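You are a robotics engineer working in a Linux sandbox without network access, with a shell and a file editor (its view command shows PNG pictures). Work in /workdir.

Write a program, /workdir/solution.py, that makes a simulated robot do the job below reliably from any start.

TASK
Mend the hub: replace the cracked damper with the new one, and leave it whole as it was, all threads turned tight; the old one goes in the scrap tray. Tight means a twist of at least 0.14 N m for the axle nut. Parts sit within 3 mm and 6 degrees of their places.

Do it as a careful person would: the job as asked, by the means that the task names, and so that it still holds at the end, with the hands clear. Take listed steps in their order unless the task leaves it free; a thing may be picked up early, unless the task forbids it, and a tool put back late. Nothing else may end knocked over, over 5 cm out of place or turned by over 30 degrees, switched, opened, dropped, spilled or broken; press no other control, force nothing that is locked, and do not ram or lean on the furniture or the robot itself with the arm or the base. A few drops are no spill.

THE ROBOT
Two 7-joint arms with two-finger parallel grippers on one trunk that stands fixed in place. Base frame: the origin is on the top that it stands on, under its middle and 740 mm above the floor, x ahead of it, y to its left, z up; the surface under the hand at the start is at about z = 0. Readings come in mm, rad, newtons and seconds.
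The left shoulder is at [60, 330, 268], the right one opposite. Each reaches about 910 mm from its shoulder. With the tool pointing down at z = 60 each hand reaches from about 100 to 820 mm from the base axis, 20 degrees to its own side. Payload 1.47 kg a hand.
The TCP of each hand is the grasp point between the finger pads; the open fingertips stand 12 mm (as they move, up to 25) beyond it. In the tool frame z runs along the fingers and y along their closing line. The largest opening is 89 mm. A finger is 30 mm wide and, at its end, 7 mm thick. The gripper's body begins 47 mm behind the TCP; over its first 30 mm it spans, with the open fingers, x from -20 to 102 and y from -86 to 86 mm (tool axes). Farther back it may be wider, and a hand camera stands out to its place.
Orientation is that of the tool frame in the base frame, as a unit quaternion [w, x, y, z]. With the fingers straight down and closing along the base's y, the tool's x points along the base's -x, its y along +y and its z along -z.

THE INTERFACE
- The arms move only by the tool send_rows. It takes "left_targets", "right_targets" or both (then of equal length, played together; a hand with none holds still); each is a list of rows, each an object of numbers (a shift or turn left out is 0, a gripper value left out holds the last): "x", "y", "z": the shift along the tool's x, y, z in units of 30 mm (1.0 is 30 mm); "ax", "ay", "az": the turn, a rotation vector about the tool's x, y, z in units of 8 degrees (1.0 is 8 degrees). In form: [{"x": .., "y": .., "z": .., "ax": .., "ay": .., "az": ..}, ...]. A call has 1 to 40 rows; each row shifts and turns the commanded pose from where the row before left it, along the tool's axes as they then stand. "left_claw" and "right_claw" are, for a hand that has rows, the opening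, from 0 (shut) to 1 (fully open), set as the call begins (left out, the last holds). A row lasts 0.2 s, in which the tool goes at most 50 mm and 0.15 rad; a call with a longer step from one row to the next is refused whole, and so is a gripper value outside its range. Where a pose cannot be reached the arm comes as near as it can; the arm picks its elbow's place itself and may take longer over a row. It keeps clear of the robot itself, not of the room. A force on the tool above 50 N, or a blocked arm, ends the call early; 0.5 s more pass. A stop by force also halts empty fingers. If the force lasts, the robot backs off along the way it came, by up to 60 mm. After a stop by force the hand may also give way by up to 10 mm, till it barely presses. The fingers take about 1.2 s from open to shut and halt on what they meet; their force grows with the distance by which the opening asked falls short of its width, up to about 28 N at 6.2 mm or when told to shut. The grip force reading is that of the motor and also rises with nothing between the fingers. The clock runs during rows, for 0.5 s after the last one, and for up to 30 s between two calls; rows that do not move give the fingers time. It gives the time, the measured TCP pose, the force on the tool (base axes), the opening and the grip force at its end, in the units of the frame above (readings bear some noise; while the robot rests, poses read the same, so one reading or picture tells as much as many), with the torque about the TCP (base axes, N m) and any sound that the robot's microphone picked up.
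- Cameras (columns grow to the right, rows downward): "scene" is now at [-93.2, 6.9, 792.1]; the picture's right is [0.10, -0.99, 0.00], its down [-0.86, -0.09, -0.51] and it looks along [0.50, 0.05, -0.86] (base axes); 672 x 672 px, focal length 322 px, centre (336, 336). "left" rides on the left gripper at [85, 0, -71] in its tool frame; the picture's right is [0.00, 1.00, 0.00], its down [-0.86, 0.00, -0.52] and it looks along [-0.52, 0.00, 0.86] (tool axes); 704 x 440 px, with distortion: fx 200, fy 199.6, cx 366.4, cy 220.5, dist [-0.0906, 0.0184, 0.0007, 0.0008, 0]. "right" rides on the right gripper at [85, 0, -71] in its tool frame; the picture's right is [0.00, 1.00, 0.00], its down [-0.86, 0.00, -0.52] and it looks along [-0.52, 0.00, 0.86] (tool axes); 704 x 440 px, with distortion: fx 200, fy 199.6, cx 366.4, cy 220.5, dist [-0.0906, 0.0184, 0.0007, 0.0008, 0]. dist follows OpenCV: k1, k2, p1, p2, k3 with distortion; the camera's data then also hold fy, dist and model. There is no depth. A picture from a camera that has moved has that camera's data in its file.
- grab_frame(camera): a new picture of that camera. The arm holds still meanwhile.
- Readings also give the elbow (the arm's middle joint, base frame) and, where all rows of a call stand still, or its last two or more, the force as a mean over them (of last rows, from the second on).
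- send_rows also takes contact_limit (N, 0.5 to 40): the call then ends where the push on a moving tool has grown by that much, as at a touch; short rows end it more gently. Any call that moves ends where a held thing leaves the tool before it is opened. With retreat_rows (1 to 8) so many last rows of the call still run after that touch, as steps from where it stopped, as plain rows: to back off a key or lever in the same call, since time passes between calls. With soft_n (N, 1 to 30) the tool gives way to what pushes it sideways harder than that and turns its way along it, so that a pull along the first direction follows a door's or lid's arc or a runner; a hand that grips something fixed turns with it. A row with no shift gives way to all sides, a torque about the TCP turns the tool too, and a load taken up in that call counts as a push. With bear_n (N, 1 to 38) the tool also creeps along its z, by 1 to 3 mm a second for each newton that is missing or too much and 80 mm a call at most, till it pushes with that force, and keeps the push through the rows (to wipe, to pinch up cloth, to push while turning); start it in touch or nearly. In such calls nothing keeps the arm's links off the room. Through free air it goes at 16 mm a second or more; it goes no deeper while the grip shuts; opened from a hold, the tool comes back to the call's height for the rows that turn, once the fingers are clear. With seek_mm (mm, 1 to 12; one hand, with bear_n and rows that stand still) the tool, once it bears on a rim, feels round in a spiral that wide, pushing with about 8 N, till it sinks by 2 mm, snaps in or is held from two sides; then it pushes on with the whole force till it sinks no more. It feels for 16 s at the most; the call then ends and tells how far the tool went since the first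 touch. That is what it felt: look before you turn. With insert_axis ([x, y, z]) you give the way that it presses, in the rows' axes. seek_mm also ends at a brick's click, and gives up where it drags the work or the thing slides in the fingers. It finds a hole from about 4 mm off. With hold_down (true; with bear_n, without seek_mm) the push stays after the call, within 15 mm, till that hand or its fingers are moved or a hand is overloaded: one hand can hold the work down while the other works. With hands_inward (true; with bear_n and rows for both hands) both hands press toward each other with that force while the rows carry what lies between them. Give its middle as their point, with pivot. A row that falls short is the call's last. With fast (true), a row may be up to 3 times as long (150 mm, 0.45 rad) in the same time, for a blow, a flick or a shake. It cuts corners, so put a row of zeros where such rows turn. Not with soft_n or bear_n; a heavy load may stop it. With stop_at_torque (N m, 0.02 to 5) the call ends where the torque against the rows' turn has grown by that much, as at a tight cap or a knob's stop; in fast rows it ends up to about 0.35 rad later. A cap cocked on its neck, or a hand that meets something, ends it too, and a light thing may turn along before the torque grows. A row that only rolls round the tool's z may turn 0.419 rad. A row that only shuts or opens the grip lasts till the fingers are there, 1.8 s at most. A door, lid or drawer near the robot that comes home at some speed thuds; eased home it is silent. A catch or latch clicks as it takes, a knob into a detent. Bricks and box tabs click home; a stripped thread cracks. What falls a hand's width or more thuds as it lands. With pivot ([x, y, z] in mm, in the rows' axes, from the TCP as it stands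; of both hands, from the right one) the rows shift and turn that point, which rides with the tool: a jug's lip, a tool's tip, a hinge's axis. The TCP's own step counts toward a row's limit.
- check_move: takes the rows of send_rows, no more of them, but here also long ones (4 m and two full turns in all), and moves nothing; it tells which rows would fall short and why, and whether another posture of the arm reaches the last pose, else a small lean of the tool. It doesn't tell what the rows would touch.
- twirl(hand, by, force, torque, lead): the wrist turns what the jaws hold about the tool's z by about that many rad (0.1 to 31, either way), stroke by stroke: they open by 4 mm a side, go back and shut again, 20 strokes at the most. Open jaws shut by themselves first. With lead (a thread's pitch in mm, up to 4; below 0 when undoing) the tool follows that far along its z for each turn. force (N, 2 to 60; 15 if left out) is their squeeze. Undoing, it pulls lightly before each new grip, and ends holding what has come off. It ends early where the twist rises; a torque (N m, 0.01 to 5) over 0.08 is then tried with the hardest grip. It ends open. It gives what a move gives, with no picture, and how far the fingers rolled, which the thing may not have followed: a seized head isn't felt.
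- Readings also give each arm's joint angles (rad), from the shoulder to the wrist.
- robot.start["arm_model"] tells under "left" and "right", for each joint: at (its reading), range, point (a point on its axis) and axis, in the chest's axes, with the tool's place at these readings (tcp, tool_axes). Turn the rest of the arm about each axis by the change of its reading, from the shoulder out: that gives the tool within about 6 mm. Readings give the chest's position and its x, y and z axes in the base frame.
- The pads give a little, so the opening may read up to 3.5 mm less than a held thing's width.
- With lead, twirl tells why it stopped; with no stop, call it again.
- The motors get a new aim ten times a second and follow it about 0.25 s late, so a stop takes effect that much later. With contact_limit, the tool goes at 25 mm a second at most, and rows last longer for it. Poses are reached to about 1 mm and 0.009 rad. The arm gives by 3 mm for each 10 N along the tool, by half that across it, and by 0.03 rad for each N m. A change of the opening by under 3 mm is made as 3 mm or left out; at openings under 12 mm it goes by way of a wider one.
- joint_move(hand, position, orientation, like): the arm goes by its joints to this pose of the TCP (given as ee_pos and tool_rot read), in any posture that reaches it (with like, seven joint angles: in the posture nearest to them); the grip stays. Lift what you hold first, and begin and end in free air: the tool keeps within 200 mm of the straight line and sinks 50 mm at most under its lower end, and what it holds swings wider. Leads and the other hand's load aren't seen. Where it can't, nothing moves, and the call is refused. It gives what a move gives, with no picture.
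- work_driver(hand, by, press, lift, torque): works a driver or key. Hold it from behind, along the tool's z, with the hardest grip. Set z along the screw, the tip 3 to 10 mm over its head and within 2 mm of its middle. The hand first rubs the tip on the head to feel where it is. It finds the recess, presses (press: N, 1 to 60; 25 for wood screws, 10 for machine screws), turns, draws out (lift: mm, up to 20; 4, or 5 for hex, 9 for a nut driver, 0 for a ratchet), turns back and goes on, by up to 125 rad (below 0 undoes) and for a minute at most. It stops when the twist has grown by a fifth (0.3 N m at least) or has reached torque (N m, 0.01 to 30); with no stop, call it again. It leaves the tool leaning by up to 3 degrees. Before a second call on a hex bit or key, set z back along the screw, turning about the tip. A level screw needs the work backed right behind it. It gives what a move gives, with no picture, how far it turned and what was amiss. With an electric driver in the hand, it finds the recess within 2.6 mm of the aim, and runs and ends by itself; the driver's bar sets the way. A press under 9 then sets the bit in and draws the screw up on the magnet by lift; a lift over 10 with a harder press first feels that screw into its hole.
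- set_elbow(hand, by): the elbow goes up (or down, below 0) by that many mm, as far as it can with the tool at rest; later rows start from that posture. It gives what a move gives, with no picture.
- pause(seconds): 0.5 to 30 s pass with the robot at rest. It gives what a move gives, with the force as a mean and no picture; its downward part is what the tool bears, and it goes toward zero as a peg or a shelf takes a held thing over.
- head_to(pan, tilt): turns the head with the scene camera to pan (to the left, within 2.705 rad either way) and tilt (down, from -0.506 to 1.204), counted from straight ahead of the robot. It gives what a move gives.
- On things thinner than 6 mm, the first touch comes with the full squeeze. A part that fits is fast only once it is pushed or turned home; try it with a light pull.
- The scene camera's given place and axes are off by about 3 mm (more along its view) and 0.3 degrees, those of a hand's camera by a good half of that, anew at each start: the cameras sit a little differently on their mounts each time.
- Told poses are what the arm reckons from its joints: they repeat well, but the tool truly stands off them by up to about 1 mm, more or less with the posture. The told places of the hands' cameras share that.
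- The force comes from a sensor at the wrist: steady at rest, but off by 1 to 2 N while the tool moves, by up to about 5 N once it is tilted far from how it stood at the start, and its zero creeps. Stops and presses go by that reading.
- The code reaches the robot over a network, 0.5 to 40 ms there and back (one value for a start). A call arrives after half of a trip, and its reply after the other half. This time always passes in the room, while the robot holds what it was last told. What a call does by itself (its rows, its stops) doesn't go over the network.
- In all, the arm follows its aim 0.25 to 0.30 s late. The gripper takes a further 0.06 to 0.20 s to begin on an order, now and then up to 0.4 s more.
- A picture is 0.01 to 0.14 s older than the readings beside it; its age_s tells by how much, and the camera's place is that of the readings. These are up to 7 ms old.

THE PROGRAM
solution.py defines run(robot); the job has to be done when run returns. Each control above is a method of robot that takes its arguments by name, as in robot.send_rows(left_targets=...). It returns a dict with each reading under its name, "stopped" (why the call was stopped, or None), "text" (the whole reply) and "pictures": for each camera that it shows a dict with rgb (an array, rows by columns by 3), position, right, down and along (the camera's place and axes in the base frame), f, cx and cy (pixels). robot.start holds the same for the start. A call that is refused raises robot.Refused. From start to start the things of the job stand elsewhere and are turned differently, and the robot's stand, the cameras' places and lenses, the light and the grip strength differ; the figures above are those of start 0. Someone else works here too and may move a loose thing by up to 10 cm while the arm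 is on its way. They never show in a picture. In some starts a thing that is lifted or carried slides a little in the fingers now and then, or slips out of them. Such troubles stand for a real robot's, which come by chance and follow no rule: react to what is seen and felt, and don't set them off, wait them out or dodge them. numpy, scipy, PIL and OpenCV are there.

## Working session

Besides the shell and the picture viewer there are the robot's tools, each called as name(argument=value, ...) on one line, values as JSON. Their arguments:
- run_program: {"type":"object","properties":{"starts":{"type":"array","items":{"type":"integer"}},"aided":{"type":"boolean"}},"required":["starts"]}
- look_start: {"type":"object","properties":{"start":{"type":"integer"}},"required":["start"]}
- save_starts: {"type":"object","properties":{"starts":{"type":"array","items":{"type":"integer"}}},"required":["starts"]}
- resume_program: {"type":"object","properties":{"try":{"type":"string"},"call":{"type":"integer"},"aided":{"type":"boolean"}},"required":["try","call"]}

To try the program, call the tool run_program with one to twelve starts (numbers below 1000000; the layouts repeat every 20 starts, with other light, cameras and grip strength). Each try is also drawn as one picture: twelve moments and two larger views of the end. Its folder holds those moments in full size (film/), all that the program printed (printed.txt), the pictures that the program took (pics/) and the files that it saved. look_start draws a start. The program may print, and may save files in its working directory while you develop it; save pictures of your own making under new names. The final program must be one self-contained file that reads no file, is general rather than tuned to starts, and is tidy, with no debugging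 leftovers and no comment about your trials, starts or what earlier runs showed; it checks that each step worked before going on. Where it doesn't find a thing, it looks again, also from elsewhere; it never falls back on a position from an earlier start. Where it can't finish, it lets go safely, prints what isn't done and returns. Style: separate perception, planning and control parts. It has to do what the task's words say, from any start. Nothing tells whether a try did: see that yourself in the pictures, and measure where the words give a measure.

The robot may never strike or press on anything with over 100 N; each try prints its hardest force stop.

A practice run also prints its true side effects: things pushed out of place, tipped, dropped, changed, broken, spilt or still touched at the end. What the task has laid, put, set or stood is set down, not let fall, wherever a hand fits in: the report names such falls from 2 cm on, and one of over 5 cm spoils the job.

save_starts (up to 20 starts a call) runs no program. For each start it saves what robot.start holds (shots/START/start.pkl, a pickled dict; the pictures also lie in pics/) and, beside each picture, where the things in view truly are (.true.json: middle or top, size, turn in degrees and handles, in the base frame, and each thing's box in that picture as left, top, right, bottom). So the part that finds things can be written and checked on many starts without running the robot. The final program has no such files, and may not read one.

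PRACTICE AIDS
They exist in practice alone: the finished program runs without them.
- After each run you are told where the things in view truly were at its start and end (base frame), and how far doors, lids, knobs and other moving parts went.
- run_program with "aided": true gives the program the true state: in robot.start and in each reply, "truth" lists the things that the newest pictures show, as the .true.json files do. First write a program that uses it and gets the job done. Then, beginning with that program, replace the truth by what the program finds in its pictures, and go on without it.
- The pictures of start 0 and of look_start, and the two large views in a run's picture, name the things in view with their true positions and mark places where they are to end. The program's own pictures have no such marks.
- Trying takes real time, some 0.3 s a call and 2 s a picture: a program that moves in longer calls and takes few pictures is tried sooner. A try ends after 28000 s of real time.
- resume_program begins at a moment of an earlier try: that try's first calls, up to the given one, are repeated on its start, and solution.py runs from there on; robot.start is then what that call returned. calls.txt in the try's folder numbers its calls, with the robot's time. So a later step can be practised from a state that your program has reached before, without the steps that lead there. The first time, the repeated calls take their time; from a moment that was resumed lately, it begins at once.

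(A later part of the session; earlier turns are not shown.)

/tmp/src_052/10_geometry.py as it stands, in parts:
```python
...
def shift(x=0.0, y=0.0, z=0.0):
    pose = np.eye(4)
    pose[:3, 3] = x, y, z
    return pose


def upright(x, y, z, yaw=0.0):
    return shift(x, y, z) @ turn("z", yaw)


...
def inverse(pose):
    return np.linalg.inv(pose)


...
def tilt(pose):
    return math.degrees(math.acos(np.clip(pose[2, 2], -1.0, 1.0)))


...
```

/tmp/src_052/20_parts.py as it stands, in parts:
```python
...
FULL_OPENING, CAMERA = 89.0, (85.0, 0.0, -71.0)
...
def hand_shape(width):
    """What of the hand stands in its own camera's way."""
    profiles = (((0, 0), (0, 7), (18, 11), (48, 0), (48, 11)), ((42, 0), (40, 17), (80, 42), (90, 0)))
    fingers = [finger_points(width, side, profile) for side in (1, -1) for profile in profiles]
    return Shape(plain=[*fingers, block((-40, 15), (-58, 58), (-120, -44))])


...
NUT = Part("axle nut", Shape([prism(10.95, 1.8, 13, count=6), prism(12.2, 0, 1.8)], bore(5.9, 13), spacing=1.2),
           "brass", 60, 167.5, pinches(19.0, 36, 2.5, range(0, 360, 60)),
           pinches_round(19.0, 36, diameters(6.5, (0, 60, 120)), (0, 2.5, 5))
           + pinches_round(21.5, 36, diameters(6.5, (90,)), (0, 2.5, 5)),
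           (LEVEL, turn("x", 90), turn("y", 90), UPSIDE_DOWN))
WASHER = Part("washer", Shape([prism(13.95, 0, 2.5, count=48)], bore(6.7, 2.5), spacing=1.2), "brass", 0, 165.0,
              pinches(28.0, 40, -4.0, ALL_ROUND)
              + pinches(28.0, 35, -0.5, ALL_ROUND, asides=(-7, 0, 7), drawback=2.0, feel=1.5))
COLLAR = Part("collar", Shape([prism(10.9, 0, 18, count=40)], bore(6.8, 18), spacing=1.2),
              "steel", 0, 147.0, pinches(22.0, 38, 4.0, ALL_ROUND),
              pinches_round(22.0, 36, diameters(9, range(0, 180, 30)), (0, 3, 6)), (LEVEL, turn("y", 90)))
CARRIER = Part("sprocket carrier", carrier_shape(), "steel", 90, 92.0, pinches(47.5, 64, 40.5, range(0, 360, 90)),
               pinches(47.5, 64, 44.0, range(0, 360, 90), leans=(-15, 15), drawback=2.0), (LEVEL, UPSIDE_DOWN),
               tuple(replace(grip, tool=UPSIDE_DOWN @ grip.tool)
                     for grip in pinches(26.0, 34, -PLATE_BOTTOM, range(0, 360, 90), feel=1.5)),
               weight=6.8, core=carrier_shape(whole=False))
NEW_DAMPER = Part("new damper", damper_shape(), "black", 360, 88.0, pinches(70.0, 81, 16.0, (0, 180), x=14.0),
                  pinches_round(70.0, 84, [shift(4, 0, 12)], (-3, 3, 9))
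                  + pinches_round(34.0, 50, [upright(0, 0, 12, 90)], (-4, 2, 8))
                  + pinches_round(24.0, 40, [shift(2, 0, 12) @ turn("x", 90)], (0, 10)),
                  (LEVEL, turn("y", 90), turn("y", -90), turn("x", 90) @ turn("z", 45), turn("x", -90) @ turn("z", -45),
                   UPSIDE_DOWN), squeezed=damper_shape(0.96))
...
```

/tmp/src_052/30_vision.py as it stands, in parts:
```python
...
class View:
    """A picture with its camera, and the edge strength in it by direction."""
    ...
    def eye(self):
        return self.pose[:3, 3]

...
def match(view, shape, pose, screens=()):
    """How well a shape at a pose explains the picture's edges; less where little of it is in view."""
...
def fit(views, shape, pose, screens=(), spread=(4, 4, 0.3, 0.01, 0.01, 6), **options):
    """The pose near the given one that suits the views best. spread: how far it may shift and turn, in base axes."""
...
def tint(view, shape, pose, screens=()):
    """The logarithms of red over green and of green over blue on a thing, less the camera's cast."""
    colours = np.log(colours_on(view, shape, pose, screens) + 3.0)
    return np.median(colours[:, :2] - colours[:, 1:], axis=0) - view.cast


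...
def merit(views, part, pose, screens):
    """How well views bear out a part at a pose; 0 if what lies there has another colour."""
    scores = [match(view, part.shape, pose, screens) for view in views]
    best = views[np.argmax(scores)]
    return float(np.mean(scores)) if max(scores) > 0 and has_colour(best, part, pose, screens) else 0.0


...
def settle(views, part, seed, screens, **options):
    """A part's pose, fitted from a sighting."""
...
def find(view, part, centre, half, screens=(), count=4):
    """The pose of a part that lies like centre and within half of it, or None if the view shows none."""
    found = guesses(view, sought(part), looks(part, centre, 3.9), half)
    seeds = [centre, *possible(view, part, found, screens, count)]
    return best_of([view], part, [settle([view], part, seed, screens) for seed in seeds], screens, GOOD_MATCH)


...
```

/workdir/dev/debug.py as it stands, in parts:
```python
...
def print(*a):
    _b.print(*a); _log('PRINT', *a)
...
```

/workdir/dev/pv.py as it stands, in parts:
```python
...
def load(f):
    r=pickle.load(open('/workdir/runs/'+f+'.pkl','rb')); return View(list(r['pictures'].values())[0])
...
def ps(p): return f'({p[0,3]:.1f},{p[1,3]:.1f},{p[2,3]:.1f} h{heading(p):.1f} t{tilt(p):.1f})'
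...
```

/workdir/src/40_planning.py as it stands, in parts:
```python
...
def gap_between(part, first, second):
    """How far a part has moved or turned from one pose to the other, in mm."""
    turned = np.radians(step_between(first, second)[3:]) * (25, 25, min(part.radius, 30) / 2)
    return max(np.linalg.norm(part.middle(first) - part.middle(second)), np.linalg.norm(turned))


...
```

run_program(starts=[94,95,96,97,98,99,100,101,102,103,104,105])

```text
start 94: the program ran to its end; ended at 676 s after 215 calls; force stops 0; side effects: none; picture: runs/052_start94/film.png
truly, at the start (base frame, mm): damper middle [366.0, 28.0, 24.0], turned -7.0 degrees; damper middle [256.0, -127.0, 100.0], turned 135.0 degrees; sprocket carrier middle [284.0, -155.0, 119.0], turned -90.0 degrees; axle collar middle [284.0, -155.0, 156.0], turned -90.0 degrees; axle washer middle [284.0, -155.0, 166.0], turned -90.0 degrees; axle nut middle [284.0, -155.0, 174.0], turned -90.0 degrees; scrap tray top [372.0, 175.0, 16.0], turned -90.0 degrees; scrap tray middle [372.0, 175.0, 26.0], turned -90.0 degrees; wheel hub middle [284.0, -155.0, 98.0], turned -90.0 degrees; hub board middle [352.0, -155.0, 10.0], turned -90.0 degrees; hub leaflet middle [643.0, -476.0, 133.0], turned -90.0 degrees
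truly, at the end (base frame, mm): damper middle [312.0, -127.0, 100.0], turned 45.0 degrees; damper middle [256.0, -127.0, 100.0], turned 135.0 degrees; sprocket carrier middle [284.0, -156.0, 119.0], turned -89.0 degrees; axle collar middle [284.0, -156.0, 156.0], turned -78.0 degrees; axle washer middle [283.0, -155.0, 166.0], turned -120.0 degrees; axle nut middle [284.0, -155.0, 174.0], turned 36.0 degrees; cracked damper middle [374.0, 179.0, 28.0], turned -90.0 degrees; scrap tray top [372.0, 175.0, 16.0], turned -90.0 degrees; blue work t-shirt middle [318.0, 393.0, 43.0], its own corners (two of the hem, then the upper outer ends) [[434.0, 359.0, 2.0], [364.0, 501.0, 2.0], [314.0, 471.0, 9.0], [343.0, 351.0, 1.0]], the middle of its top edge [251.0, 497.0, 5.0], 12% lying open; red bullet plug middle [152.0, 616.0, 6.0], turned -180.0 degrees; hub leaflet middle [643.0, -476.0, 133.0], turned -90.0 degrees; wheel hub middle [284.0, -155.0, 98.0], turned -90.0 degrees; scrap tray middle [372.0, 175.0, 26.0], turned -90.0 degrees; hub board middle [352.0, -155.0, 10.0], turned -90.0 degrees

start 95: the program ran to its end; ended at 657 s after 208 calls; force stops 0; side effects: none; picture: runs/052_start95/film.png
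truly, at the start (base frame, mm): damper middle [259.0, 14.0, 24.0], turned -117.0 degrees; sprocket carrier middle [284.0, -155.0, 119.0], turned -90.0 degrees; axle collar middle [284.0, -155.0, 156.0], turned -90.0 degrees; axle washer middle [284.0, -155.0, 166.0], turned -90.0 degrees; axle nut middle [284.0, -155.0, 174.0], turned -90.0 degrees; scrap tray top [372.0, 175.0, 16.0], turned -90.0 degrees; scrap tray middle [372.0, 175.0, 26.0], turned -90.0 degrees; wheel hub middle [284.0, -155.0, 98.0], turned -90.0 degrees; hub board middle [352.0, -155.0, 10.0], turned -90.0 degrees; hub leaflet middle [623.0, -413.0, 133.0], turned -91.0 degrees; blue work t-shirt middle [318.0, 393.0, 43.0], its own corners (two of the hem, then the upper outer ends) [[434.0, 359.0, 2.0], [364.0, 501.0, 2.0], [314.0, 471.0, 9.0], [343.0, 351.0, 1.0]], the middle of its top edge [251.0, 497.0, 5.0], 12% lying open
truly, at the end (base frame, mm): damper middle [313.0, -184.0, 100.0], turned -44.0 degrees; damper middle [312.0, -127.0, 100.0], turned 45.0 degrees; damper middle [255.0, -127.0, 100.0], turned 135.0 degrees; sprocket carrier middle [284.0, -155.0, 119.0], turned -89.0 degrees; axle collar middle [283.0, -155.0, 156.0], turned -81.0 degrees; axle washer middle [284.0, -155.0, 166.0], turned -90.0 degrees; axle nut middle [284.0, -155.0, 174.0], turned 39.0 degrees; cracked damper middle [376.0, 175.0, 28.0], turned -91.0 degrees; scrap tray top [372.0, 175.0, 16.0], turned -90.0 degrees; blue work t-shirt middle [318.0, 393.0, 43.0], its own corners (two of the hem, then the upper outer ends) [[434.0, 359.0, 2.0], [364.0, 501.0, 2.0], [314.0, 471.0, 9.0], [343.0, 351.0, 1.0]], the middle of its top edge [251.0, 497.0, 5.0], 12% lying open; yellow bullet plug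 middle [224.0, 616.0, 6.0], turned -180.0 degrees; green bullet plug middle [260.0, 646.0, 6.0], turned -180.0 degrees; red bullet plug middle [152.0, 616.0, 6.0], turned -180.0 degrees; hub leaflet middle [623.0, -413.0, 133.0], turned -91.0 degrees; wheel hub middle [284.0, -155.0, 98.0], turned -90.0 degrees; scrap tray middle [372.0, 175.0, 26.0], turned -90.0 degrees

start 96: the program ran to its end; ended at 657 s after 209 calls; force stops 0; side effects: none; picture: runs/052_start96/film.png
truly, at the start (base frame, mm): damper middle [344.0, -29.0, 24.0], turned -136.0 degrees; sprocket carrier middle [284.0, -205.0, 119.0], turned -90.0 degrees; axle collar middle [284.0, -205.0, 156.0], turned -90.0 degrees; axle washer middle [284.0, -205.0, 166.0], turned -90.0 degrees; axle nut middle [284.0, -205.0, 174.0], turned -90.0 degrees; scrap tray top [372.0, 125.0, 16.0], turned -90.0 degrees; hub leaflet middle [630.0, -529.0, 133.0], turned -86.0 degrees; scrap tray middle [372.0, 125.0, 26.0], turned -90.0 degrees; wheel hub middle [284.0, -205.0, 98.0], turned -90.0 degrees; hub board middle [352.0, -205.0, 10.0], turned -90.0 degrees
truly, at the end (base frame, mm): damper middle [312.0, -177.0, 100.0], turned 45.0 degrees; damper middle [255.0, -177.0, 100.0], turned 136.0 degrees; sprocket carrier middle [285.0, -206.0, 119.0], turned -89.0 degrees; axle collar middle [284.0, -206.0, 156.0], turned -79.0 degrees; axle washer middle [284.0, -206.0, 166.0], turned -168.0 degrees; axle nut middle [284.0, -205.0, 174.0], turned 9.0 degrees; cracked damper middle [377.0, 125.0, 28.0], turned -90.0 degrees; scrap tray top [372.0, 125.0, 16.0], turned -90.0 degrees; blue work t-shirt middle [318.0, 343.0, 43.0], its own corners (two of the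 hem, then the upper outer ends) [[435.0, 309.0, 2.0], [365.0, 450.0, 2.0], [314.0, 421.0, 9.0], [343.0, 301.0, 1.0]], the middle of its top edge [251.0, 447.0, 5.0], 12% lying open; red bullet plug middle [152.0, 566.0, 6.0], turned 180.0 degrees; wheel hub middle [284.0, -205.0, 98.0], turned -90.0 degrees; hub leaflet middle [630.0, -529.0, 133.0], turned -86.0 degrees; hub board middle [352.0, -205.0, 10.0], turned -90.0 degrees

start 97: the program ran to its end; ended at 1125 s after 327 calls; force stops 0; side effects: none; picture: runs/052_start97/film.png
truly, at the start (base frame, mm): damper middle [306.0, 41.0, 24.0], turned -3.0 degrees; sprocket carrier middle [284.0, -155.0, 119.0], turned -90.0 degrees; axle collar middle [284.0, -155.0, 156.0], turned -90.0 degrees; axle washer middle [284.0, -155.0, 166.0], turned -90.0 degrees; axle nut middle [284.0, -155.0, 174.0], turned -90.0 degrees; scrap tray top [372.0, 175.0, 16.0], turned -90.0 degrees; wheel hub middle [284.0, -155.0, 98.0], turned -90.0 degrees; hub board middle [352.0, -155.0, 10.0], turned -90.0 degrees; scrap tray middle [372.0, 175.0, 26.0], turned -90.0 degrees
truly, at the end (base frame, mm): damper middle [312.0, -127.0, 100.0], turned 45.0 degrees; damper middle [255.0, -127.0, 100.0], turned 136.0 degrees; sprocket carrier middle [285.0, -155.0, 119.0], turned -89.0 degrees; axle collar middle [284.0, -155.0, 156.0], turned -58.0 degrees; axle washer middle [285.0, -155.0, 166.0], turned -89.0 degrees; axle nut middle [284.0, -155.0, 174.0], turned 38.0 degrees; cracked damper middle [373.0, 175.0, 28.0], turned -91.0 degrees; scrap tray top [372.0, 175.0, 16.0], turned -90.0 degrees; blue work t-shirt middle [318.0, 393.0, 43.0], its own corners (two of the hem, then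 the upper outer ends) [[434.0, 359.0, 2.0], [364.0, 501.0, 2.0], [314.0, 471.0, 9.0], [343.0, 351.0, 1.0]], the middle of its top edge [251.0, 497.0, 5.0], 12% lying open; hub leaflet middle [621.0, -483.0, 133.0], turned -88.0 degrees; red bullet plug middle [152.0, 616.0, 6.0], turned -180.0 degrees; wheel hub middle [284.0, -155.0, 98.0], turned -90.0 degrees; scrap tray middle [372.0, 175.0, 26.0], turned -90.0 degrees; hub board middle [352.0, -155.0, 10.0], turned -90.0 degrees
Mishap: the new damper does not stay in its place.
Mishap: the new damper does not stay in its place.

start 98: the program ran to its end; ended at 660 s after 216 calls; force stops 0; side effects: none; picture: runs/052_start98/film.png
truly, at the start (base frame, mm): damper middle [315.0, 28.0, 24.0], turned -56.0 degrees; sprocket carrier middle [284.0, -155.0, 119.0], turned -90.0 degrees; axle collar middle [284.0, -155.0, 156.0], turned -90.0 degrees; axle washer middle [284.0, -155.0, 166.0], turned -90.0 degrees; axle nut middle [284.0, -155.0, 174.0], turned -90.0 degrees; scrap tray top [372.0, 175.0, 16.0], turned -90.0 degrees; scrap tray middle [372.0, 175.0, 26.0], turned -90.0 degrees; wheel hub middle [284.0, -155.0, 98.0], turned -90.0 degrees; hub board middle [352.0, -155.0, 10.0], turned -90.0 degrees; blue work t-shirt middle [318.0, 393.0, 43.0], its own corners (two of the hem, then the upper outer ends) [[435.0, 359.0, 2.0], [365.0, 500.0, 2.0], [314.0, 471.0, 9.0], [343.0, 351.0, 1.0]], the middle of its top edge [251.0, 497.0, 5.0], 12% lying open
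truly, at the end (base frame, mm): damper middle [312.0, -127.0, 100.0], turned 45.0 degrees; damper middle [255.0, -127.0, 100.0], turned 136.0 degrees; sprocket carrier middle [284.0, -156.0, 119.0], turned -89.0 degrees; axle collar middle [284.0, -156.0, 156.0], turned -64.0 degrees; axle washer middle [285.0, -156.0, 166.0], turned -90.0 degrees; axle nut middle [284.0, -155.0, 174.0], turned 37.0 degrees; cracked damper middle [376.0, 177.0, 28.0], turned -90.0 degrees; scrap tray top [372.0, 175.0, 16.0], turned -90.0 degrees; blue work t-shirt middle [318.0, 393.0, 43.0], its own corners (two of the hem, then the upper outer ends) [[435.0, 359.0, 2.0], [365.0, 500.0, 2.0], [314.0, 471.0, 9.0], [343.0, 351.0, 1.0]], the middle of its top edge [251.0, 497.0, 5.0], 12% lying open; red bullet plug middle [152.0, 616.0, 6.0], turned 180.0 degrees; hub leaflet middle [636.0, -461.0, 133.0], turned -91.0 degrees; wheel hub middle [284.0, -155.0, 98.0], turned -90.0 degrees; scrap tray middle [372.0, 175.0, 26.0], turned -90.0 degrees; hub board middle [352.0, -155.0, 10.0], turned -90.0 degrees

start 99: the program ran to its end; ended at 725 s after 227 calls; force stops 0; side effects: none; picture: runs/052_start99/film.png
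truly, at the start (base frame, mm): damper middle [371.0, 31.0, 24.0], turned 135.0 degrees; sprocket carrier middle [284.0, -105.0, 119.0], turned -90.0 degrees; axle collar middle [284.0, -105.0, 156.0], turned -90.0 degrees; axle washer middle [284.0, -105.0, 166.0], turned -90.0 degrees; axle nut middle [284.0, -105.0, 174.0], turned -90.0 degrees; scrap tray top [372.0, 225.0, 16.0], turned -90.0 degrees; wheel hub middle [284.0, -105.0, 98.0], turned -90.0 degrees; hub board middle [352.0, -105.0, 10.0], turned -90.0 degrees; scrap tray middle [372.0, 225.0, 26.0], turned -90.0 degrees
truly, at the end (base frame, mm): damper middle [312.0, -133.0, 100.0], turned -45.0 degrees; damper middle [312.0, -77.0, 100.0], turned 45.0 degrees; damper middle [255.0, -77.0, 100.0], turned 135.0 degrees; sprocket carrier middle [284.0, -106.0, 119.0], turned -89.0 degrees; axle collar middle [284.0, -106.0, 156.0], turned -153.0 degrees; axle washer middle [284.0, -106.0, 166.0], turned -120.0 degrees; axle nut middle [284.0, -105.0, 174.0], turned 38.0 degrees; cracked damper middle [371.0, 224.0, 28.0], turned -90.0 degrees; scrap tray top [372.0, 225.0, 16.0], turned -90.0 degrees; blue work t-shirt middle [318.0, 443.0, 43.0], its own corners (two of the hem, then the upper outer ends) [[434.0, 409.0, 2.0], [364.0, 551.0, 2.0], [314.0, 521.0, 9.0], [343.0, 401.0, 1.0]], the middle of its top edge [251.0, 547.0, 5.0], 12% lying open; scrap tray middle [372.0, 225.0, 26.0], turned -90.0 degrees; hub leaflet middle [627.0, -457.0, 133.0], turned -93.0 degrees
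Mishap: the fingers met something on the way down to the new damper.

start 100: the program ran to its end; ended at 689 s after 216 calls; force stops 0; side effects: none; picture: runs/052_start100/film.png
truly, at the start (base frame, mm): damper middle [343.0, 78.0, 24.0], turned -132.0 degrees; sprocket carrier middle [284.0, -105.0, 119.0], turned -90.0 degrees; axle collar middle [284.0, -105.0, 156.0], turned -90.0 degrees; axle washer middle [284.0, -105.0, 166.0], turned -90.0 degrees; axle nut middle [284.0, -105.0, 174.0], turned -90.0 degrees; scrap tray top [372.0, 225.0, 16.0], turned -90.0 degrees; scrap tray middle [372.0, 225.0, 26.0], turned -90.0 degrees; hub leaflet middle [642.0, -336.0, 133.0], turned -91.0 degrees; wheel hub middle [284.0, -105.0, 98.0], turned -90.0 degrees; hub board middle [352.0, -105.0, 10.0], turned -90.0 degrees
truly, at the end (base frame, mm): damper middle [313.0, -133.0, 100.0], turned -44.0 degrees; damper middle [312.0, -77.0, 100.0], turned 45.0 degrees; damper middle [255.0, -77.0, 100.0], turned 136.0 degrees; sprocket carrier middle [285.0, -106.0, 119.0], turned -89.0 degrees; axle collar middle [284.0, -105.0, 156.0], turned -129.0 degrees; axle washer middle [283.0, -105.0, 166.0], turned -87.0 degrees; axle nut middle [284.0, -105.0, 174.0], turned 37.0 degrees; cracked damper middle [373.0, 225.0, 28.0], turned -90.0 degrees; scrap tray top [372.0, 225.0, 16.0], turned -90.0 degrees; blue work t-shirt middle [318.0, 443.0, 43.0], its own corners (two of the hem, then the upper outer ends) [[434.0, 409.0, 2.0], [364.0, 551.0, 2.0], [314.0, 521.0, 9.0], [343.0, 401.0, 1.0]], the middle of its top edge [251.0, 547.0, 5.0], 12% lying open; scrap tray middle [372.0, 225.0, 26.0], turned -90.0 degrees; hub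 leaflet middle [642.0, -336.0, 133.0], turned -91.0 degrees

start 101: the program ran to its end; ended at 681 s after 217 calls; force stops 0; side effects: none; picture: runs/052_start101/film.png
truly, at the start (base frame, mm): damper middle [152.0, -55.0, 24.0], turned -8.0 degrees; damper middle [206.0, -177.0, 100.0], turned 135.0 degrees; sprocket carrier middle [234.0, -205.0, 119.0], turned -90.0 degrees; axle collar middle [234.0, -205.0, 156.0], turned -90.0 degrees; axle washer middle [234.0, -205.0, 166.0], turned -90.0 degrees; axle nut middle [234.0, -205.0, 174.0], turned -90.0 degrees; scrap tray top [322.0, 125.0, 16.0], turned -90.0 degrees; wheel hub middle [234.0, -205.0, 98.0], turned -90.0 degrees; scrap tray middle [322.0, 125.0, 26.0], turned -90.0 degrees; hub leaflet middle [585.0, -516.0, 133.0], turned -89.0 degrees; hub board middle [302.0, -205.0, 10.0], turned -90.0 degrees
truly, at the end (base frame, mm): damper middle [262.0, -177.0, 100.0], turned 45.0 degrees; damper middle [206.0, -177.0, 100.0], turned 135.0 degrees; sprocket carrier middle [234.0, -206.0, 119.0], turned -90.0 degrees; axle collar middle [234.0, -205.0, 156.0], turned -78.0 degrees; axle washer middle [233.0, -205.0, 166.0], turned -90.0 degrees; axle nut middle [234.0, -205.0, 174.0], turned 38.0 degrees; cracked damper middle [323.0, 124.0, 28.0], turned -90.0 degrees; scrap tray top [322.0, 125.0, 16.0], turned -90.0 degrees; blue work t-shirt middle [268.0, 343.0, 43.0], its own corners (two of the hem, then the upper outer ends) [[385.0, 309.0, 2.0], [314.0, 451.0, 2.0], [264.0, 421.0, 9.0], [293.0, 301.0, 1.0]], the middle of its top edge [201.0, 447.0, 5.0], 12% lying open; hub leaflet middle [585.0, -516.0, 133.0], turned -89.0 degrees; wheel hub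 middle [234.0, -205.0, 98.0], turned -90.0 degrees; red bullet plug middle [102.0, 566.0, 6.0], turned -180.0 degrees; hub board middle [302.0, -205.0, 10.0], turned -90.0 degrees

start 102: the program ran to its end; ended at 659 s after 207 calls; force stops 0; side effects: none; picture: runs/052_start102/film.png
truly, at the start (base frame, mm): damper middle [241.0, -15.0, 24.0], turned -30.0 degrees; sprocket carrier middle [284.0, -205.0, 119.0], turned -90.0 degrees; axle collar middle [284.0, -205.0, 156.0], turned -90.0 degrees; axle washer middle [284.0, -205.0, 166.0], turned -90.0 degrees; axle nut middle [284.0, -205.0, 174.0], turned -90.0 degrees; scrap tray top [372.0, 125.0, 16.0], turned -90.0 degrees; wheel hub middle [284.0, -205.0, 98.0], turned -90.0 degrees; scrap tray middle [372.0, 125.0, 26.0], turned -90.0 degrees; hub board middle [352.0, -205.0, 10.0], turned -90.0 degrees; hub leaflet middle [631.0, -403.0, 133.0], turned -93.0 degrees
truly, at the end (base frame, mm): damper middle [312.0, -177.0, 100.0], turned 45.0 degrees; damper middle [255.0, -177.0, 100.0], turned 136.0 degrees; sprocket carrier middle [284.0, -206.0, 119.0], turned -89.0 degrees; axle collar middle [285.0, -205.0, 156.0], turned -81.0 degrees; axle washer middle [284.0, -206.0, 166.0], turned -90.0 degrees; axle nut middle [284.0, -205.0, 174.0], turned 8.0 degrees; cracked damper middle [374.0, 128.0, 28.0], turned -91.0 degrees; scrap tray top [372.0, 125.0, 16.0], turned -90.0 degrees; blue work t-shirt middle [318.0, 343.0, 43.0], its own corners (two of the hem, then the upper outer ends) [[435.0, 309.0, 2.0], [364.0, 451.0, 2.0], [314.0, 421.0, 9.0], [343.0, 301.0, 1.0]], the middle of its top edge [251.0, 447.0, 5.0], 12% lying open; yellow bullet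 plug middle [224.0, 566.0, 6.0], turned -180.0 degrees; green bullet plug middle [260.0, 596.0, 6.0], turned -180.0 degrees; red bullet plug middle [152.0, 566.0, 6.0], turned -180.0 degrees; wheel hub middle [284.0, -205.0, 98.0], turned -90.0 degrees; hub leaflet middle [631.0, -403.0, 133.0], turned -93.0 degrees; hub board middle [352.0, -205.0, 10.0], turned -90.0 degrees

start 103: the program ran to its end; ended at 664 s after 211 calls; force stops 0; side effects: none; picture: runs/052_start103/film.png
truly, at the start (base frame, mm): damper middle [267.0, -70.0, 24.0], turned -116.0 degrees; sprocket carrier middle [234.0, -205.0, 119.0], turned -90.0 degrees; axle collar middle [234.0, -205.0, 156.0], turned -90.0 degrees; axle washer middle [234.0, -205.0, 166.0], turned -90.0 degrees; axle nut middle [234.0, -205.0, 174.0], turned -90.0 degrees; scrap tray top [322.0, 125.0, 16.0], turned -90.0 degrees; scrap tray middle [322.0, 125.0, 26.0], turned -90.0 degrees; wheel hub middle [234.0, -205.0, 98.0], turned -90.0 degrees; hub board middle [302.0, -205.0, 10.0], turned -90.0 degrees; hub leaflet middle [580.0, -457.0, 133.0], turned -88.0 degrees
truly, at the end (base frame, mm): damper middle [262.0, -177.0, 100.0], turned 45.0 degrees; damper middle [205.0, -176.0, 100.0], turned 136.0 degrees; sprocket carrier middle [233.0, -206.0, 119.0], turned -89.0 degrees; axle collar middle [233.0, -205.0, 156.0], turned -107.0 degrees; axle washer middle [233.0, -206.0, 166.0], turned -22.0 degrees; axle nut middle [234.0, -205.0, 174.0], turned 40.0 degrees; cracked damper middle [324.0, 125.0, 28.0], turned -91.0 degrees; scrap tray top [322.0, 125.0, 16.0], turned -90.0 degrees; blue work t-shirt middle [268.0, 343.0, 43.0], its own corners (two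 of the hem, then the upper outer ends) [[385.0, 309.0, 2.0], [314.0, 451.0, 2.0], [264.0, 421.0, 9.0], [293.0, 301.0, 1.0]], the middle of its top edge [201.0, 447.0, 5.0], 12% lying open; hub leaflet middle [580.0, -457.0, 133.0], turned -88.0 degrees; green bullet plug middle [210.0, 596.0, 6.0], turned -180.0 degrees; wheel hub middle [234.0, -205.0, 98.0], turned -90.0 degrees; red bullet plug middle [102.0, 566.0, 6.0], turned -180.0 degrees; hub board middle [302.0, -205.0, 10.0], turned -90.0 degrees

start 104: the program ran to its end; ended at 666 s after 211 calls; force stops 0; side effects: none; picture: runs/052_start104/film.png
truly, at the start (base frame, mm): damper middle [169.0, -70.0, 24.0], turned 136.0 degrees; sprocket carrier middle [234.0, -205.0, 119.0], turned -90.0 degrees; axle collar middle [234.0, -205.0, 156.0], turned -90.0 degrees; axle washer middle [234.0, -205.0, 166.0], turned -90.0 degrees; axle nut middle [234.0, -205.0, 174.0], turned -90.0 degrees; scrap tray top [322.0, 125.0, 16.0], turned -90.0 degrees; wheel hub middle [234.0, -205.0, 98.0], turned -90.0 degrees; scrap tray middle [322.0, 125.0, 26.0], turned -90.0 degrees; hub board middle [302.0, -205.0, 10.0], turned -90.0 degrees; hub leaflet middle [577.0, -513.0, 133.0], turned -91.0 degrees
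truly, at the end (base frame, mm): damper middle [262.0, -177.0, 100.0], turned 45.0 degrees; damper middle [205.0, -177.0, 100.0], turned 136.0 degrees; sprocket carrier middle [234.0, -206.0, 119.0], turned -89.0 degrees; axle collar middle [235.0, -205.0, 156.0], turned 169.0 degrees; axle washer middle [235.0, -206.0, 166.0], turned -15.0 degrees; axle nut middle [234.0, -205.0, 174.0], turned 27.0 degrees; cracked damper middle [323.0, 125.0, 28.0], turned -90.0 degrees; scrap tray top [322.0, 125.0, 16.0], turned -90.0 degrees; blue work t-shirt middle [268.0, 343.0, 43.0], its own corners (two of the hem, then the upper outer ends) [[385.0, 309.0, 2.0], [315.0, 450.0, 2.0], [264.0, 421.0, 9.0], [293.0, 301.0, 1.0]], the middle of its top edge [201.0, 447.0, 5.0], 12% lying open; hub leaflet middle [577.0, -513.0, 133.0], turned -91.0 degrees; wheel hub middle [234.0, -205.0, 98.0], turned -90.0 degrees; red bullet plug middle [102.0, 566.0, 6.0], turned 180.0 degrees; hub board middle [302.0, -205.0, 10.0], turned -90.0 degrees

start 105: the program ran to its end; ended at 695 s after 229 calls; force stops 0; side effects: none; picture: runs/052_start105/film.png
truly, at the start (base frame, mm): damper middle [267.0, -24.0, 24.0], turned -61.0 degrees; damper middle [256.0, -127.0, 100.0], turned 135.0 degrees; sprocket carrier middle [284.0, -155.0, 119.0], turned -90.0 degrees; axle collar middle [284.0, -155.0, 156.0], turned -90.0 degrees; axle washer middle [284.0, -155.0, 166.0], turned -90.0 degrees; axle nut middle [284.0, -155.0, 174.0], turned -90.0 degrees; scrap tray top [372.0, 175.0, 16.0], turned -90.0 degrees; scrap tray middle [372.0, 175.0, 26.0], turned -90.0 degrees; wheel hub middle [284.0, -155.0, 98.0], turned -90.0 degrees; hub board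 middle [352.0, -155.0, 10.0], turned -90.0 degrees; hub leaflet middle [631.0, -504.0, 133.0], turned -90.0 degrees
truly, at the end (base frame, mm): damper middle [312.0, -127.0, 100.0], turned 45.0 degrees; damper middle [256.0, -127.0, 100.0], turned 136.0 degrees; sprocket carrier middle [285.0, -155.0, 119.0], turned -89.0 degrees; axle collar middle [284.0, -156.0, 156.0], turned -100.0 degrees; axle washer middle [284.0, -156.0, 166.0], turned 124.0 degrees; axle nut middle [284.0, -155.0, 174.0], turned 32.0 degrees; cracked damper middle [372.0, 179.0, 28.0], turned -91.0 degrees; scrap tray top [372.0, 175.0, 16.0], turned -90.0 degrees; blue work t-shirt middle [318.0, 393.0, 43.0], its own corners (two of the hem, then the upper outer ends) [[434.0, 359.0, 2.0], [364.0, 501.0, 2.0], [314.0, 471.0, 9.0], [343.0, 351.0, 1.0]], the middle of its top edge [251.0, 497.0, 5.0], 12% lying open; red bullet plug middle [152.0, 616.0, 6.0], turned -180.0 degrees; hub leaflet middle [631.0, -504.0, 133.0], turned -90.0 degrees; wheel hub middle [284.0, -155.0, 98.0], turned -90.0 degrees; scrap tray middle [372.0, 175.0, 26.0], turned -90.0 degrees; hub board middle [352.0, -155.0, 10.0], turned -90.0 degrees
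Mishap: the collar slipped out of the fingers.
```

```bash
cd /workdir && ls runs/052_start97 runs/052_start97/pics | head -20; ls runs/052_start97/pics | wc -l; sed -n 108,150p runs/052_start97/calls.txt | cut -c1-200; cat runs/052_start97/pics/$(ls runs/052_start97/pics | grep json | sed -n 45p)
```

```text
runs/052_start97:
calls.txt
film
film.png
pics
printed.txt
solution.py

runs/052_start97/pics:
000_left.json
000_left.png
000_right.json
000_right.png
000_scene.json
000_scene.png
001_right.json
001_right.png
006_left.json
006_left.png
009_left.json
202
108 358.6 s send_rows
109 360.2 s send_rows
110 365.3 s send_rows
111 365.4 s grab_frame
112 366.7 s send_rows
113 369.7 s send_rows
114 370.9 s send_rows
115 372.0 s send_rows
116 372.1 s grab_frame
117 375.6 s send_rows
118 375.6 s grab_frame
119 382.4 s send_rows
120 385.2 s send_rows
121 385.2 s grab_frame
122 395.3 s send_rows
123 401.6 s send_rows
124 401.7 s grab_frame
125 408.6 s send_rows
126 412.0 s send_rows
127 412.0 s grab_frame
128 421.3 s send_rows
129 427.4 s send_rows
130 427.5 s grab_frame
131 434.2 s send_rows
132 436.8 s send_rows
133 436.9 s grab_frame
134 446.0 s send_rows
135 452.3 s send_rows
136 452.4 s grab_frame
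137 459.0 s send_rows
138 461.8 s send_rows
139 461.9 s grab_frame
140 471.4 s send_rows
141 477.7 s send_rows
142 477.8 s grab_frame
143 484.5 s send_rows
144 487.1 s send_rows
145 487.1 s grab_frame
146 495.3 s send_rows
147 501.6 s send_rows
148 501.6 s grab_frame
149 508.2 s send_rows
150 511.6 s send_rows
{"position": [328.3, -0.6, 296.0], "right": [-0.8647, -0.5024, -0.002], "down": [-0.4312, 0.7398, 0.5165], "along": [-0.258, 0.4475, -0.8563], "f": 200.0, "cx": 366.4, "cy": 220.5, "fy": 199.6, "dist": [-0.0906, 0.0184, 0.0007, 0.0008, 0], "model": "radial", "age_s": 0.096}
```

View /workdir/runs/052_start97/film.png

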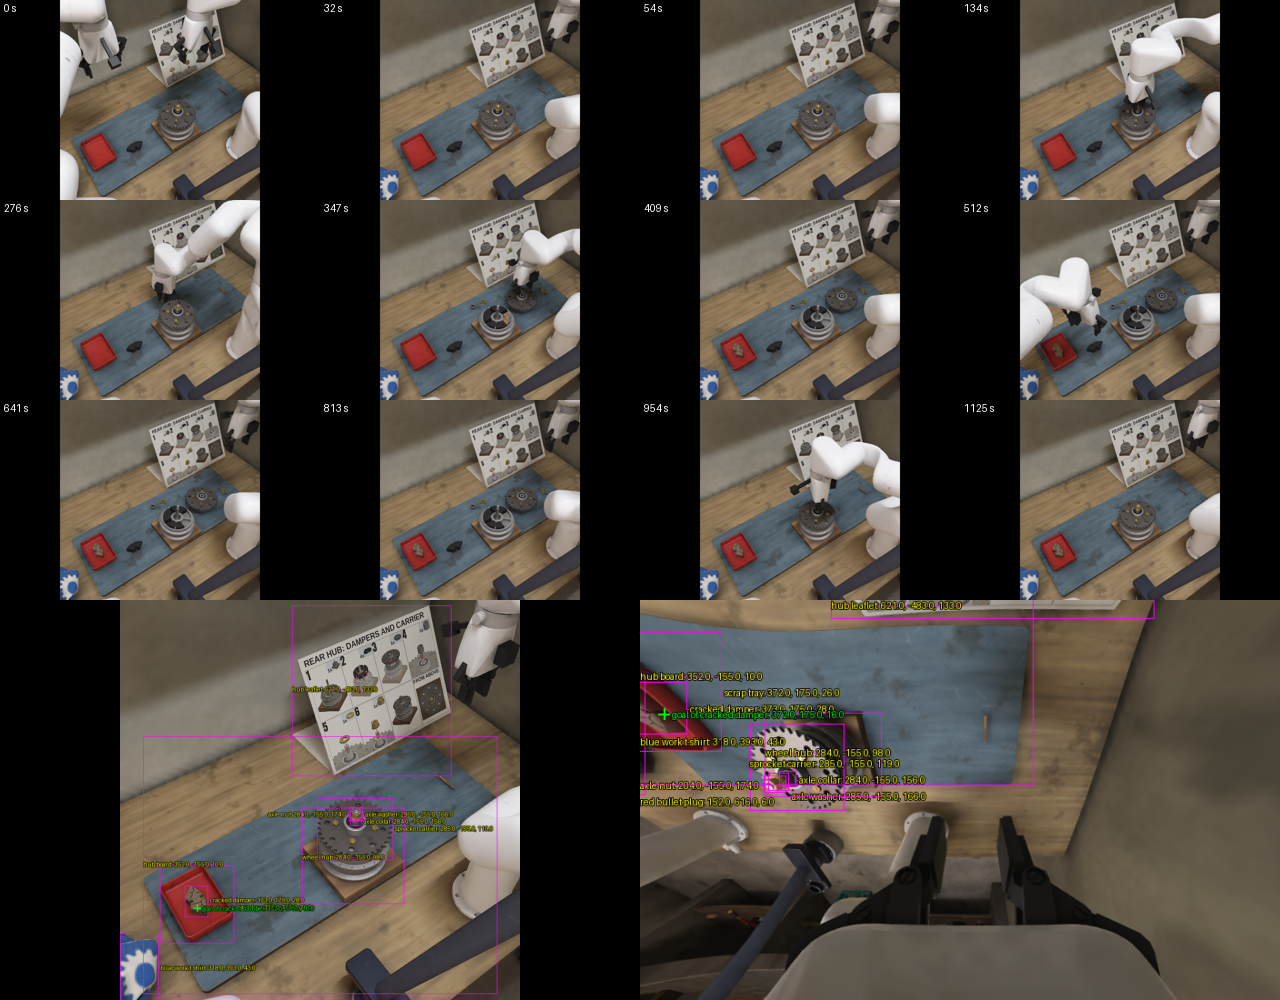

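```bash
cd /workdir && ls runs/052_start97/pics | grep png | sed -n '36,50p;66,76p' | tr '\n' ' '; cat > dev/t66.py <<'EOF'
exec(open('/workdir/dev/t21.py').read().split("if __n"+"ame__")[0])
from PIL import Image
def pv(run,name,width=81,cast=(0.0,0.0)):
    d=json.load(open(f'/workdir/runs/{run}/pics/{name}.json')); d['rgb']=np.array(Image.open(f'/workdir/runs/{run}/pics/{name}.png'))
    v=View(d,cast=cast); c=np.eye(4); c[:3,:3]=np.column_stack([(0,1,0),(-0.857,0,-0.515),(-0.515,0,0.857)]); c[:3,3]=CAMERA
    v.tool=v.told@inverse(c); v.screens=[(hand_shape(width),v.tool)]; return v
if __name__=='__main__':
    names=[f.split('/')[-1][:-4] for f in sorted(glob.glob('/workdir/runs/052_start97/pics/*.png')) if 117<=int(f.split('/')[-1][:3])<=128]
    ims=[]
    for n in names:
        v=pv('052_start97',n); p=fit([v],NEW_DAMPER.shape,upright(306,41,12,-3))
        q=find(v,NEW_DAMPER,upright(306,41,12,-3),30)
        print(n,ps(v.tool),ps(p),round(match(v,NEW_DAMPER.shape,p),2),tint(v,NEW_DAMPER.shape,p),q is not None and ps(q))
        ims.append(cv2.resize(v.rgb.astype(np.uint8),(640,400)))
    cv2.imwrite('/workdir/pics/m.png',np.vstack([np.hstack(ims[i:i+2]) for i in (0,2)])[:,:,::-1])
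    for n in [f.split('/')[-1][:-4] for f in sorted(glob.glob('/workdir/runs/052_start97/pics/*.png')) if 2<=int(f.split('/')[-1][:3])<=24]:
        v=pv('052_start97',n,89); p=find(v,CARRIER,upright(284,-155,92),30); print(n,None if p is None else tint(v,CARRIER.shape,p))
EOF
python3 dev/t66.py
```

```text
131_right.png 136_right.png 138_right.png 142_left.png 145_right.png 149_left.png 152_right.png 156_left.png 159_right.png 163_left.png 166_right.png 170_left.png 173_right.png 177_left.png 180_right.png 232_left.png 236_right.png 239_left.png 242_right.png 244_right.png 247_left.png 251_right.png 254_left.png 257_right.png 260_left.png 264_right.png 118_right (338.4,-344.0,121.8 h0.7 t180.0) (308.0,40.5,12.0 h-2.0 t0.0) 0.45 [0.06 0.02] (301.1,31.3,12.0 h-154.0 t0.0)Traceback (most recent call last):
  File "/workdir/dev/t66.py", line 13, in <module>
    print(n,ps(v.tool),ps(p),round(match(v,NEW_DAMPER.shape,p),2),tint(v,NEW_DAMPER.shape,p),q is not None and ps(q))
                                                                  ~~~~^^^^^^^^^^^^^^^^^^^^^^
  File "<string>", line 247, in tint
  File "<string>", line 242, in colours_on
  File "<string>", line 81, in sample
cv2.error: OpenCV(4.12.0) /io/opencv/modules/imgproc/src/imgwarp.cpp:1703: error: (-215:Assertion failed) !_map1.empty() in function 'remap'
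```

View /workdir/pics/m.png

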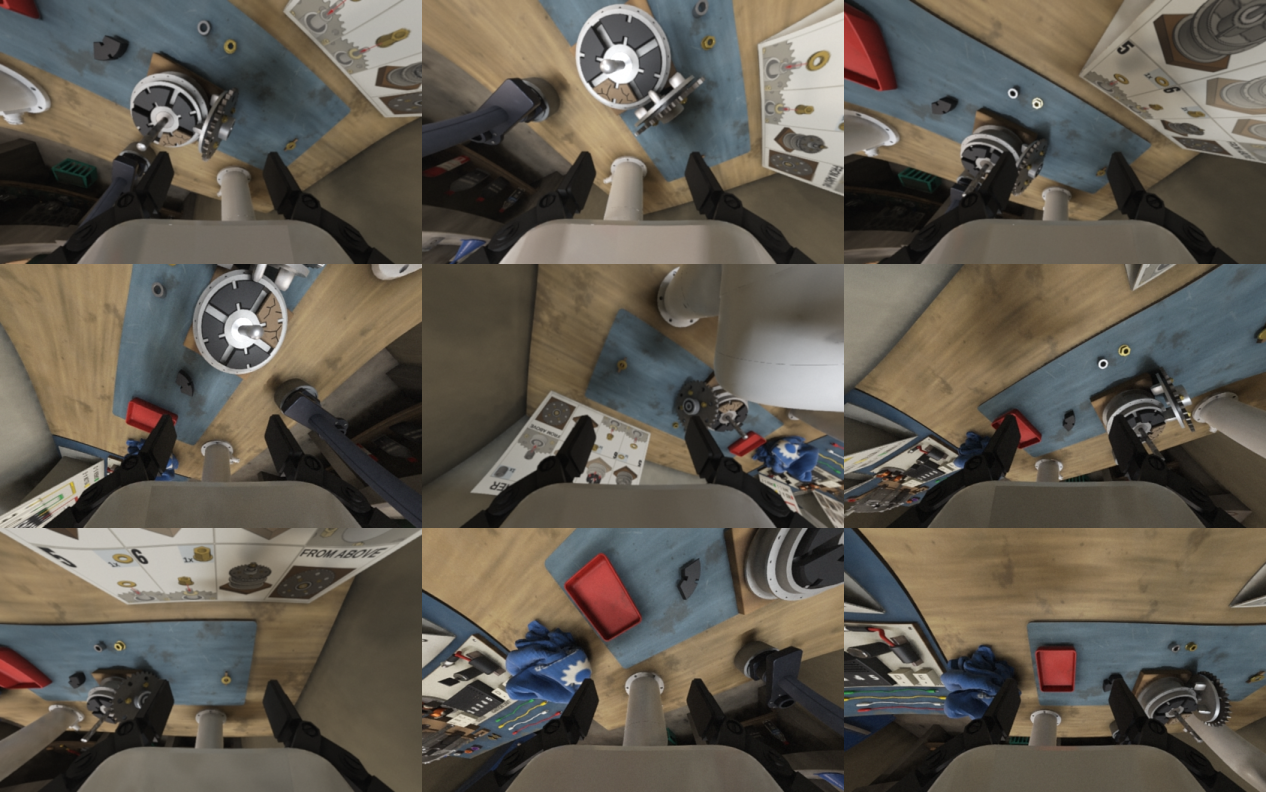

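```bash
cd /workdir && sed -i 's/117<=int(f.split(.\/.)\[-1\]\[:3\])<=128/142<=int(f.split("\/")[-1][:3])<=152/' dev/t66.py && python3 dev/t66.py
```

```text
142_left (286.3,75.2,224.4 h-60.0 t180.0) (305.2,40.9,12.1 h-2.7 t0.0) 0.6 [-0.   -0.05] (305.2,40.9,12.1 h-2.7 t0.0)
145_right (318.8,41.5,93.2 h176.7 t180.0) (305.5,40.9,11.9 h-3.3 t0.0) 0.41 [ 0.05 -0.  ] False
149_left (286.5,76.5,225.1 h-60.0 t180.0) (304.9,40.5,12.0 h-1.8 t0.0) 0.58 [ 0.   -0.05] (304.9,40.5,12.0 h-1.8 t0.0)
152_right (316.7,40.8,93.2 h178.3 t180.0) (304.6,40.2,11.9 h-3.7 t0.0) 0.36 [0.05 0.  ] False
006_left [0.04 0.02]
009_left [0.07 0.07]
011_left [0.02 0.01]
014_left [0.05 0.03]
016_left [0.07 0.05]
020_right [0.07 0.04]
023_right [0.09 0.07]
```

View /workdir/pics/m.png

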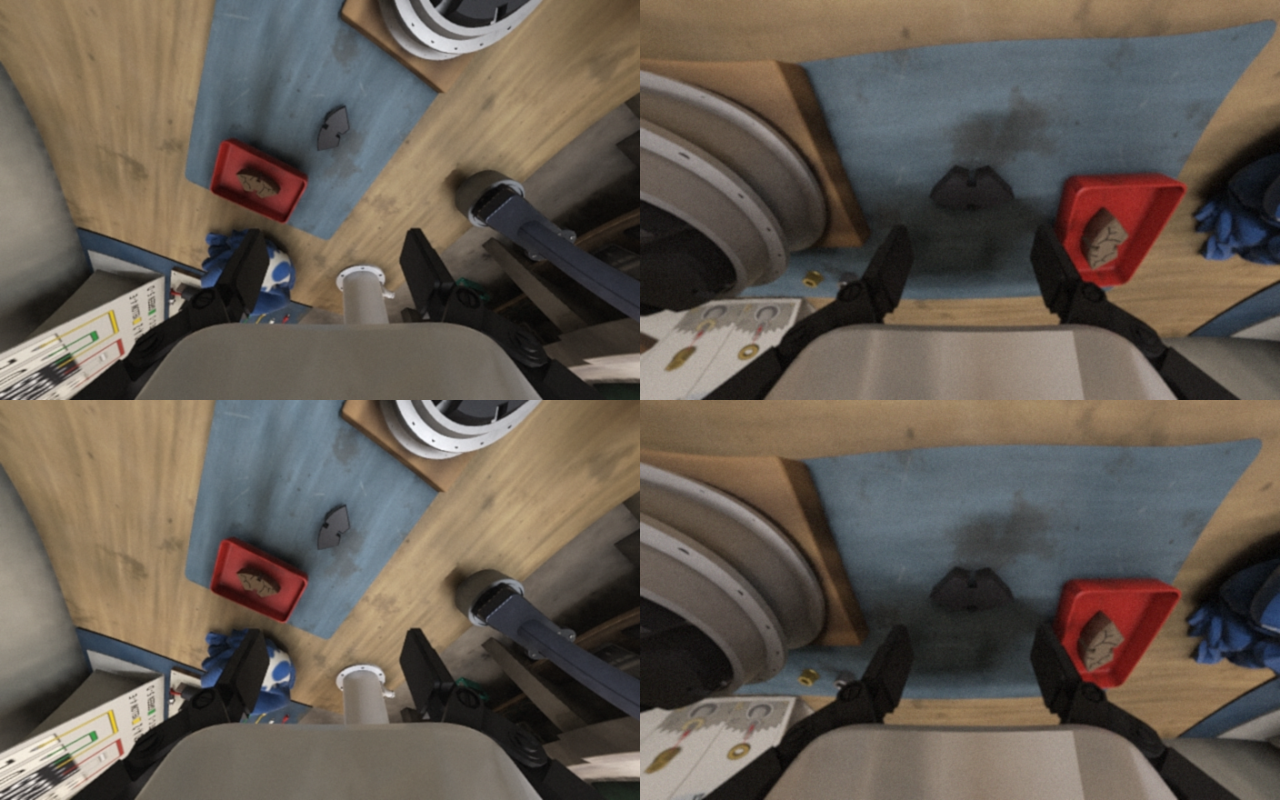

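```bash
cd /workdir && python3 - <<'EOF'
import re,glob,collections,numpy as np
D=collections.defaultdict(list)
for f in glob.glob('runs/0[345]*/log.txt'):
    for l in open(f):
        m=re.match(r'\[\d+\] (find|confirm|held) (.*?) (near|exp) .*?\)( \d+)? -> (None|\(.*?\)) *(m ([\d.]+))?',l)
        if m and (m[4] in (None,' 30')): D[m[1],m[2]].append(float(m[7]) if m[7] and m[5]!='None' else np.nan)
for k,v in sorted(D.items()):
    v=np.array(v); ok=v[~np.isnan(v)]
    print(k,len(v),'none',np.isnan(v).sum(),np.percentile(ok,[0,2,10,50]).round(2))
EOF
cat > dev/t67.py <<'EOF'
exec(open('/workdir/dev/t66.py').read().split("if __name__=='__main__':\n    names")[0])
import random, collections
def job3(f):
    run=f.split('/')[-2]; v=rv(run,int(f[-7:-4])); rng=random.Random(f); out=[]
    if v.d['load'] or v.tool[2,3]>130 or tilt(v.tool)<175 or not v.truth: return out
    for part in (NUT,COLLAR,WASHER,NEW_DAMPER,CARRIER):
        for _ in range(3):
            p=v.tool@shift(rng.uniform(-45,45),rng.uniform(-60,60)); p=upright(p[0,3],p[1,3],12,rng.uniform(0,360))
            if any(np.linalg.norm(np.array(t['centre'][:2])-p[:2,3])<part.radius+{'wheel hub':115,'sprocket carrier':80,'scrap tray':90,'damper':45,'cracked damper':45,'hub board':-99}.get(t['name'],22) for t in v.truth): continue
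            q=settle([v],part,p,[]); out.append((part.name,merit([v],part,q,[]),gap_between(part,p,q)))
    return out
from multiprocessing import Pool
fs=sorted(glob.glob('/workdir/runs/0[45][06]_*/v*.pkl'))
with Pool(2) as P: R=[r for o in P.map(job3,fs[::2],8) for r in o]
for n in {r[0] for r in R}:
    a=np.array([r[1:] for r in R if r[0]==n]); near=a[a[:,1]<4,0]
    print(n,len(a),np.percentile(a[:,0],[50,90,99,100]).round(2),'near',len(near),np.percentile(near,[50,90,99,100]).round(2) if len(near) else '')
EOF
time python3 dev/t67.py
```

```text
('confirm', 'axle nut') 323 none 6 [0.33 0.39 0.45 0.52]
('confirm', 'collar') 177 none 0 [0.4  0.48 0.54 0.61]
('confirm', 'cracked damper') 112 none 4 [0.37 0.39 0.44 0.5 ]
('confirm', 'new damper') 52 none 0 [0.42 0.48 0.51 0.59]
('confirm', 'sprocket carrier') 203 none 3 [0.5  0.62 0.64 0.68]
('confirm', 'washer') 180 none 4 [0.49 0.56 0.61 0.67]
('find', 'axle nut') 220 none 2 [0.53 0.6  0.63 0.7 ]
('find', 'collar') 186 none 2 [0.6  0.61 0.63 0.71]
('find', 'cracked damper') 108 none 2 [0.56 0.57 0.59 0.63]
('find', 'new damper') 194 none 3 [0.48 0.5  0.53 0.65]
('find', 'scrap tray') 96 none 0 [0.53 0.54 0.57 0.69]
('find', 'sprocket carrier') 888 none 1 [0.44 0.51 0.55 0.64]
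('find', 'washer') 261 none 0 [0.49 0.77 0.9  0.94]
('find', 'washer rest') 70 none 0 [0.66 0.7  0.73 0.77]
('held', 'axle nut') 112 none 0 [0.49 0.51 0.55 0.71]
('held', 'collar') 109 none 0 [0.32 0.35 0.45 0.59]
('held', 'cracked damper') 52 none 0 [0.52 0.54 0.56 0.63]
('held', 'new damper') 55 none 0 [0.44 0.46 0.5  0.55]
('held', 'sprocket carrier') 114 none 1 [0.31 0.66 0.7  0.74]
('held', 'washer') 116 none 0 [0.54 0.61 0.66 0.73]
new damper 64 [0.   0.04 0.1  0.11] near 62 [0.   0.04 0.1  0.11]
collar 236 [0.02 0.09 0.22 0.36] near 220 [0.02 0.08 0.18 0.22]
washer 207 [0.   0.   0.   0.13] near 185 [0.   0.   0.01 0.13]
axle nut 207 [0.   0.   0.   0.08] near 193 [0. 0. 0. 0.]
sprocket carrier 17 [0.04 0.06 0.07 0.07] near 5 [0.05 0.07 0.07 0.07]
real	0m19.126s
user	0m29.756s
sys	0m6.782s
```

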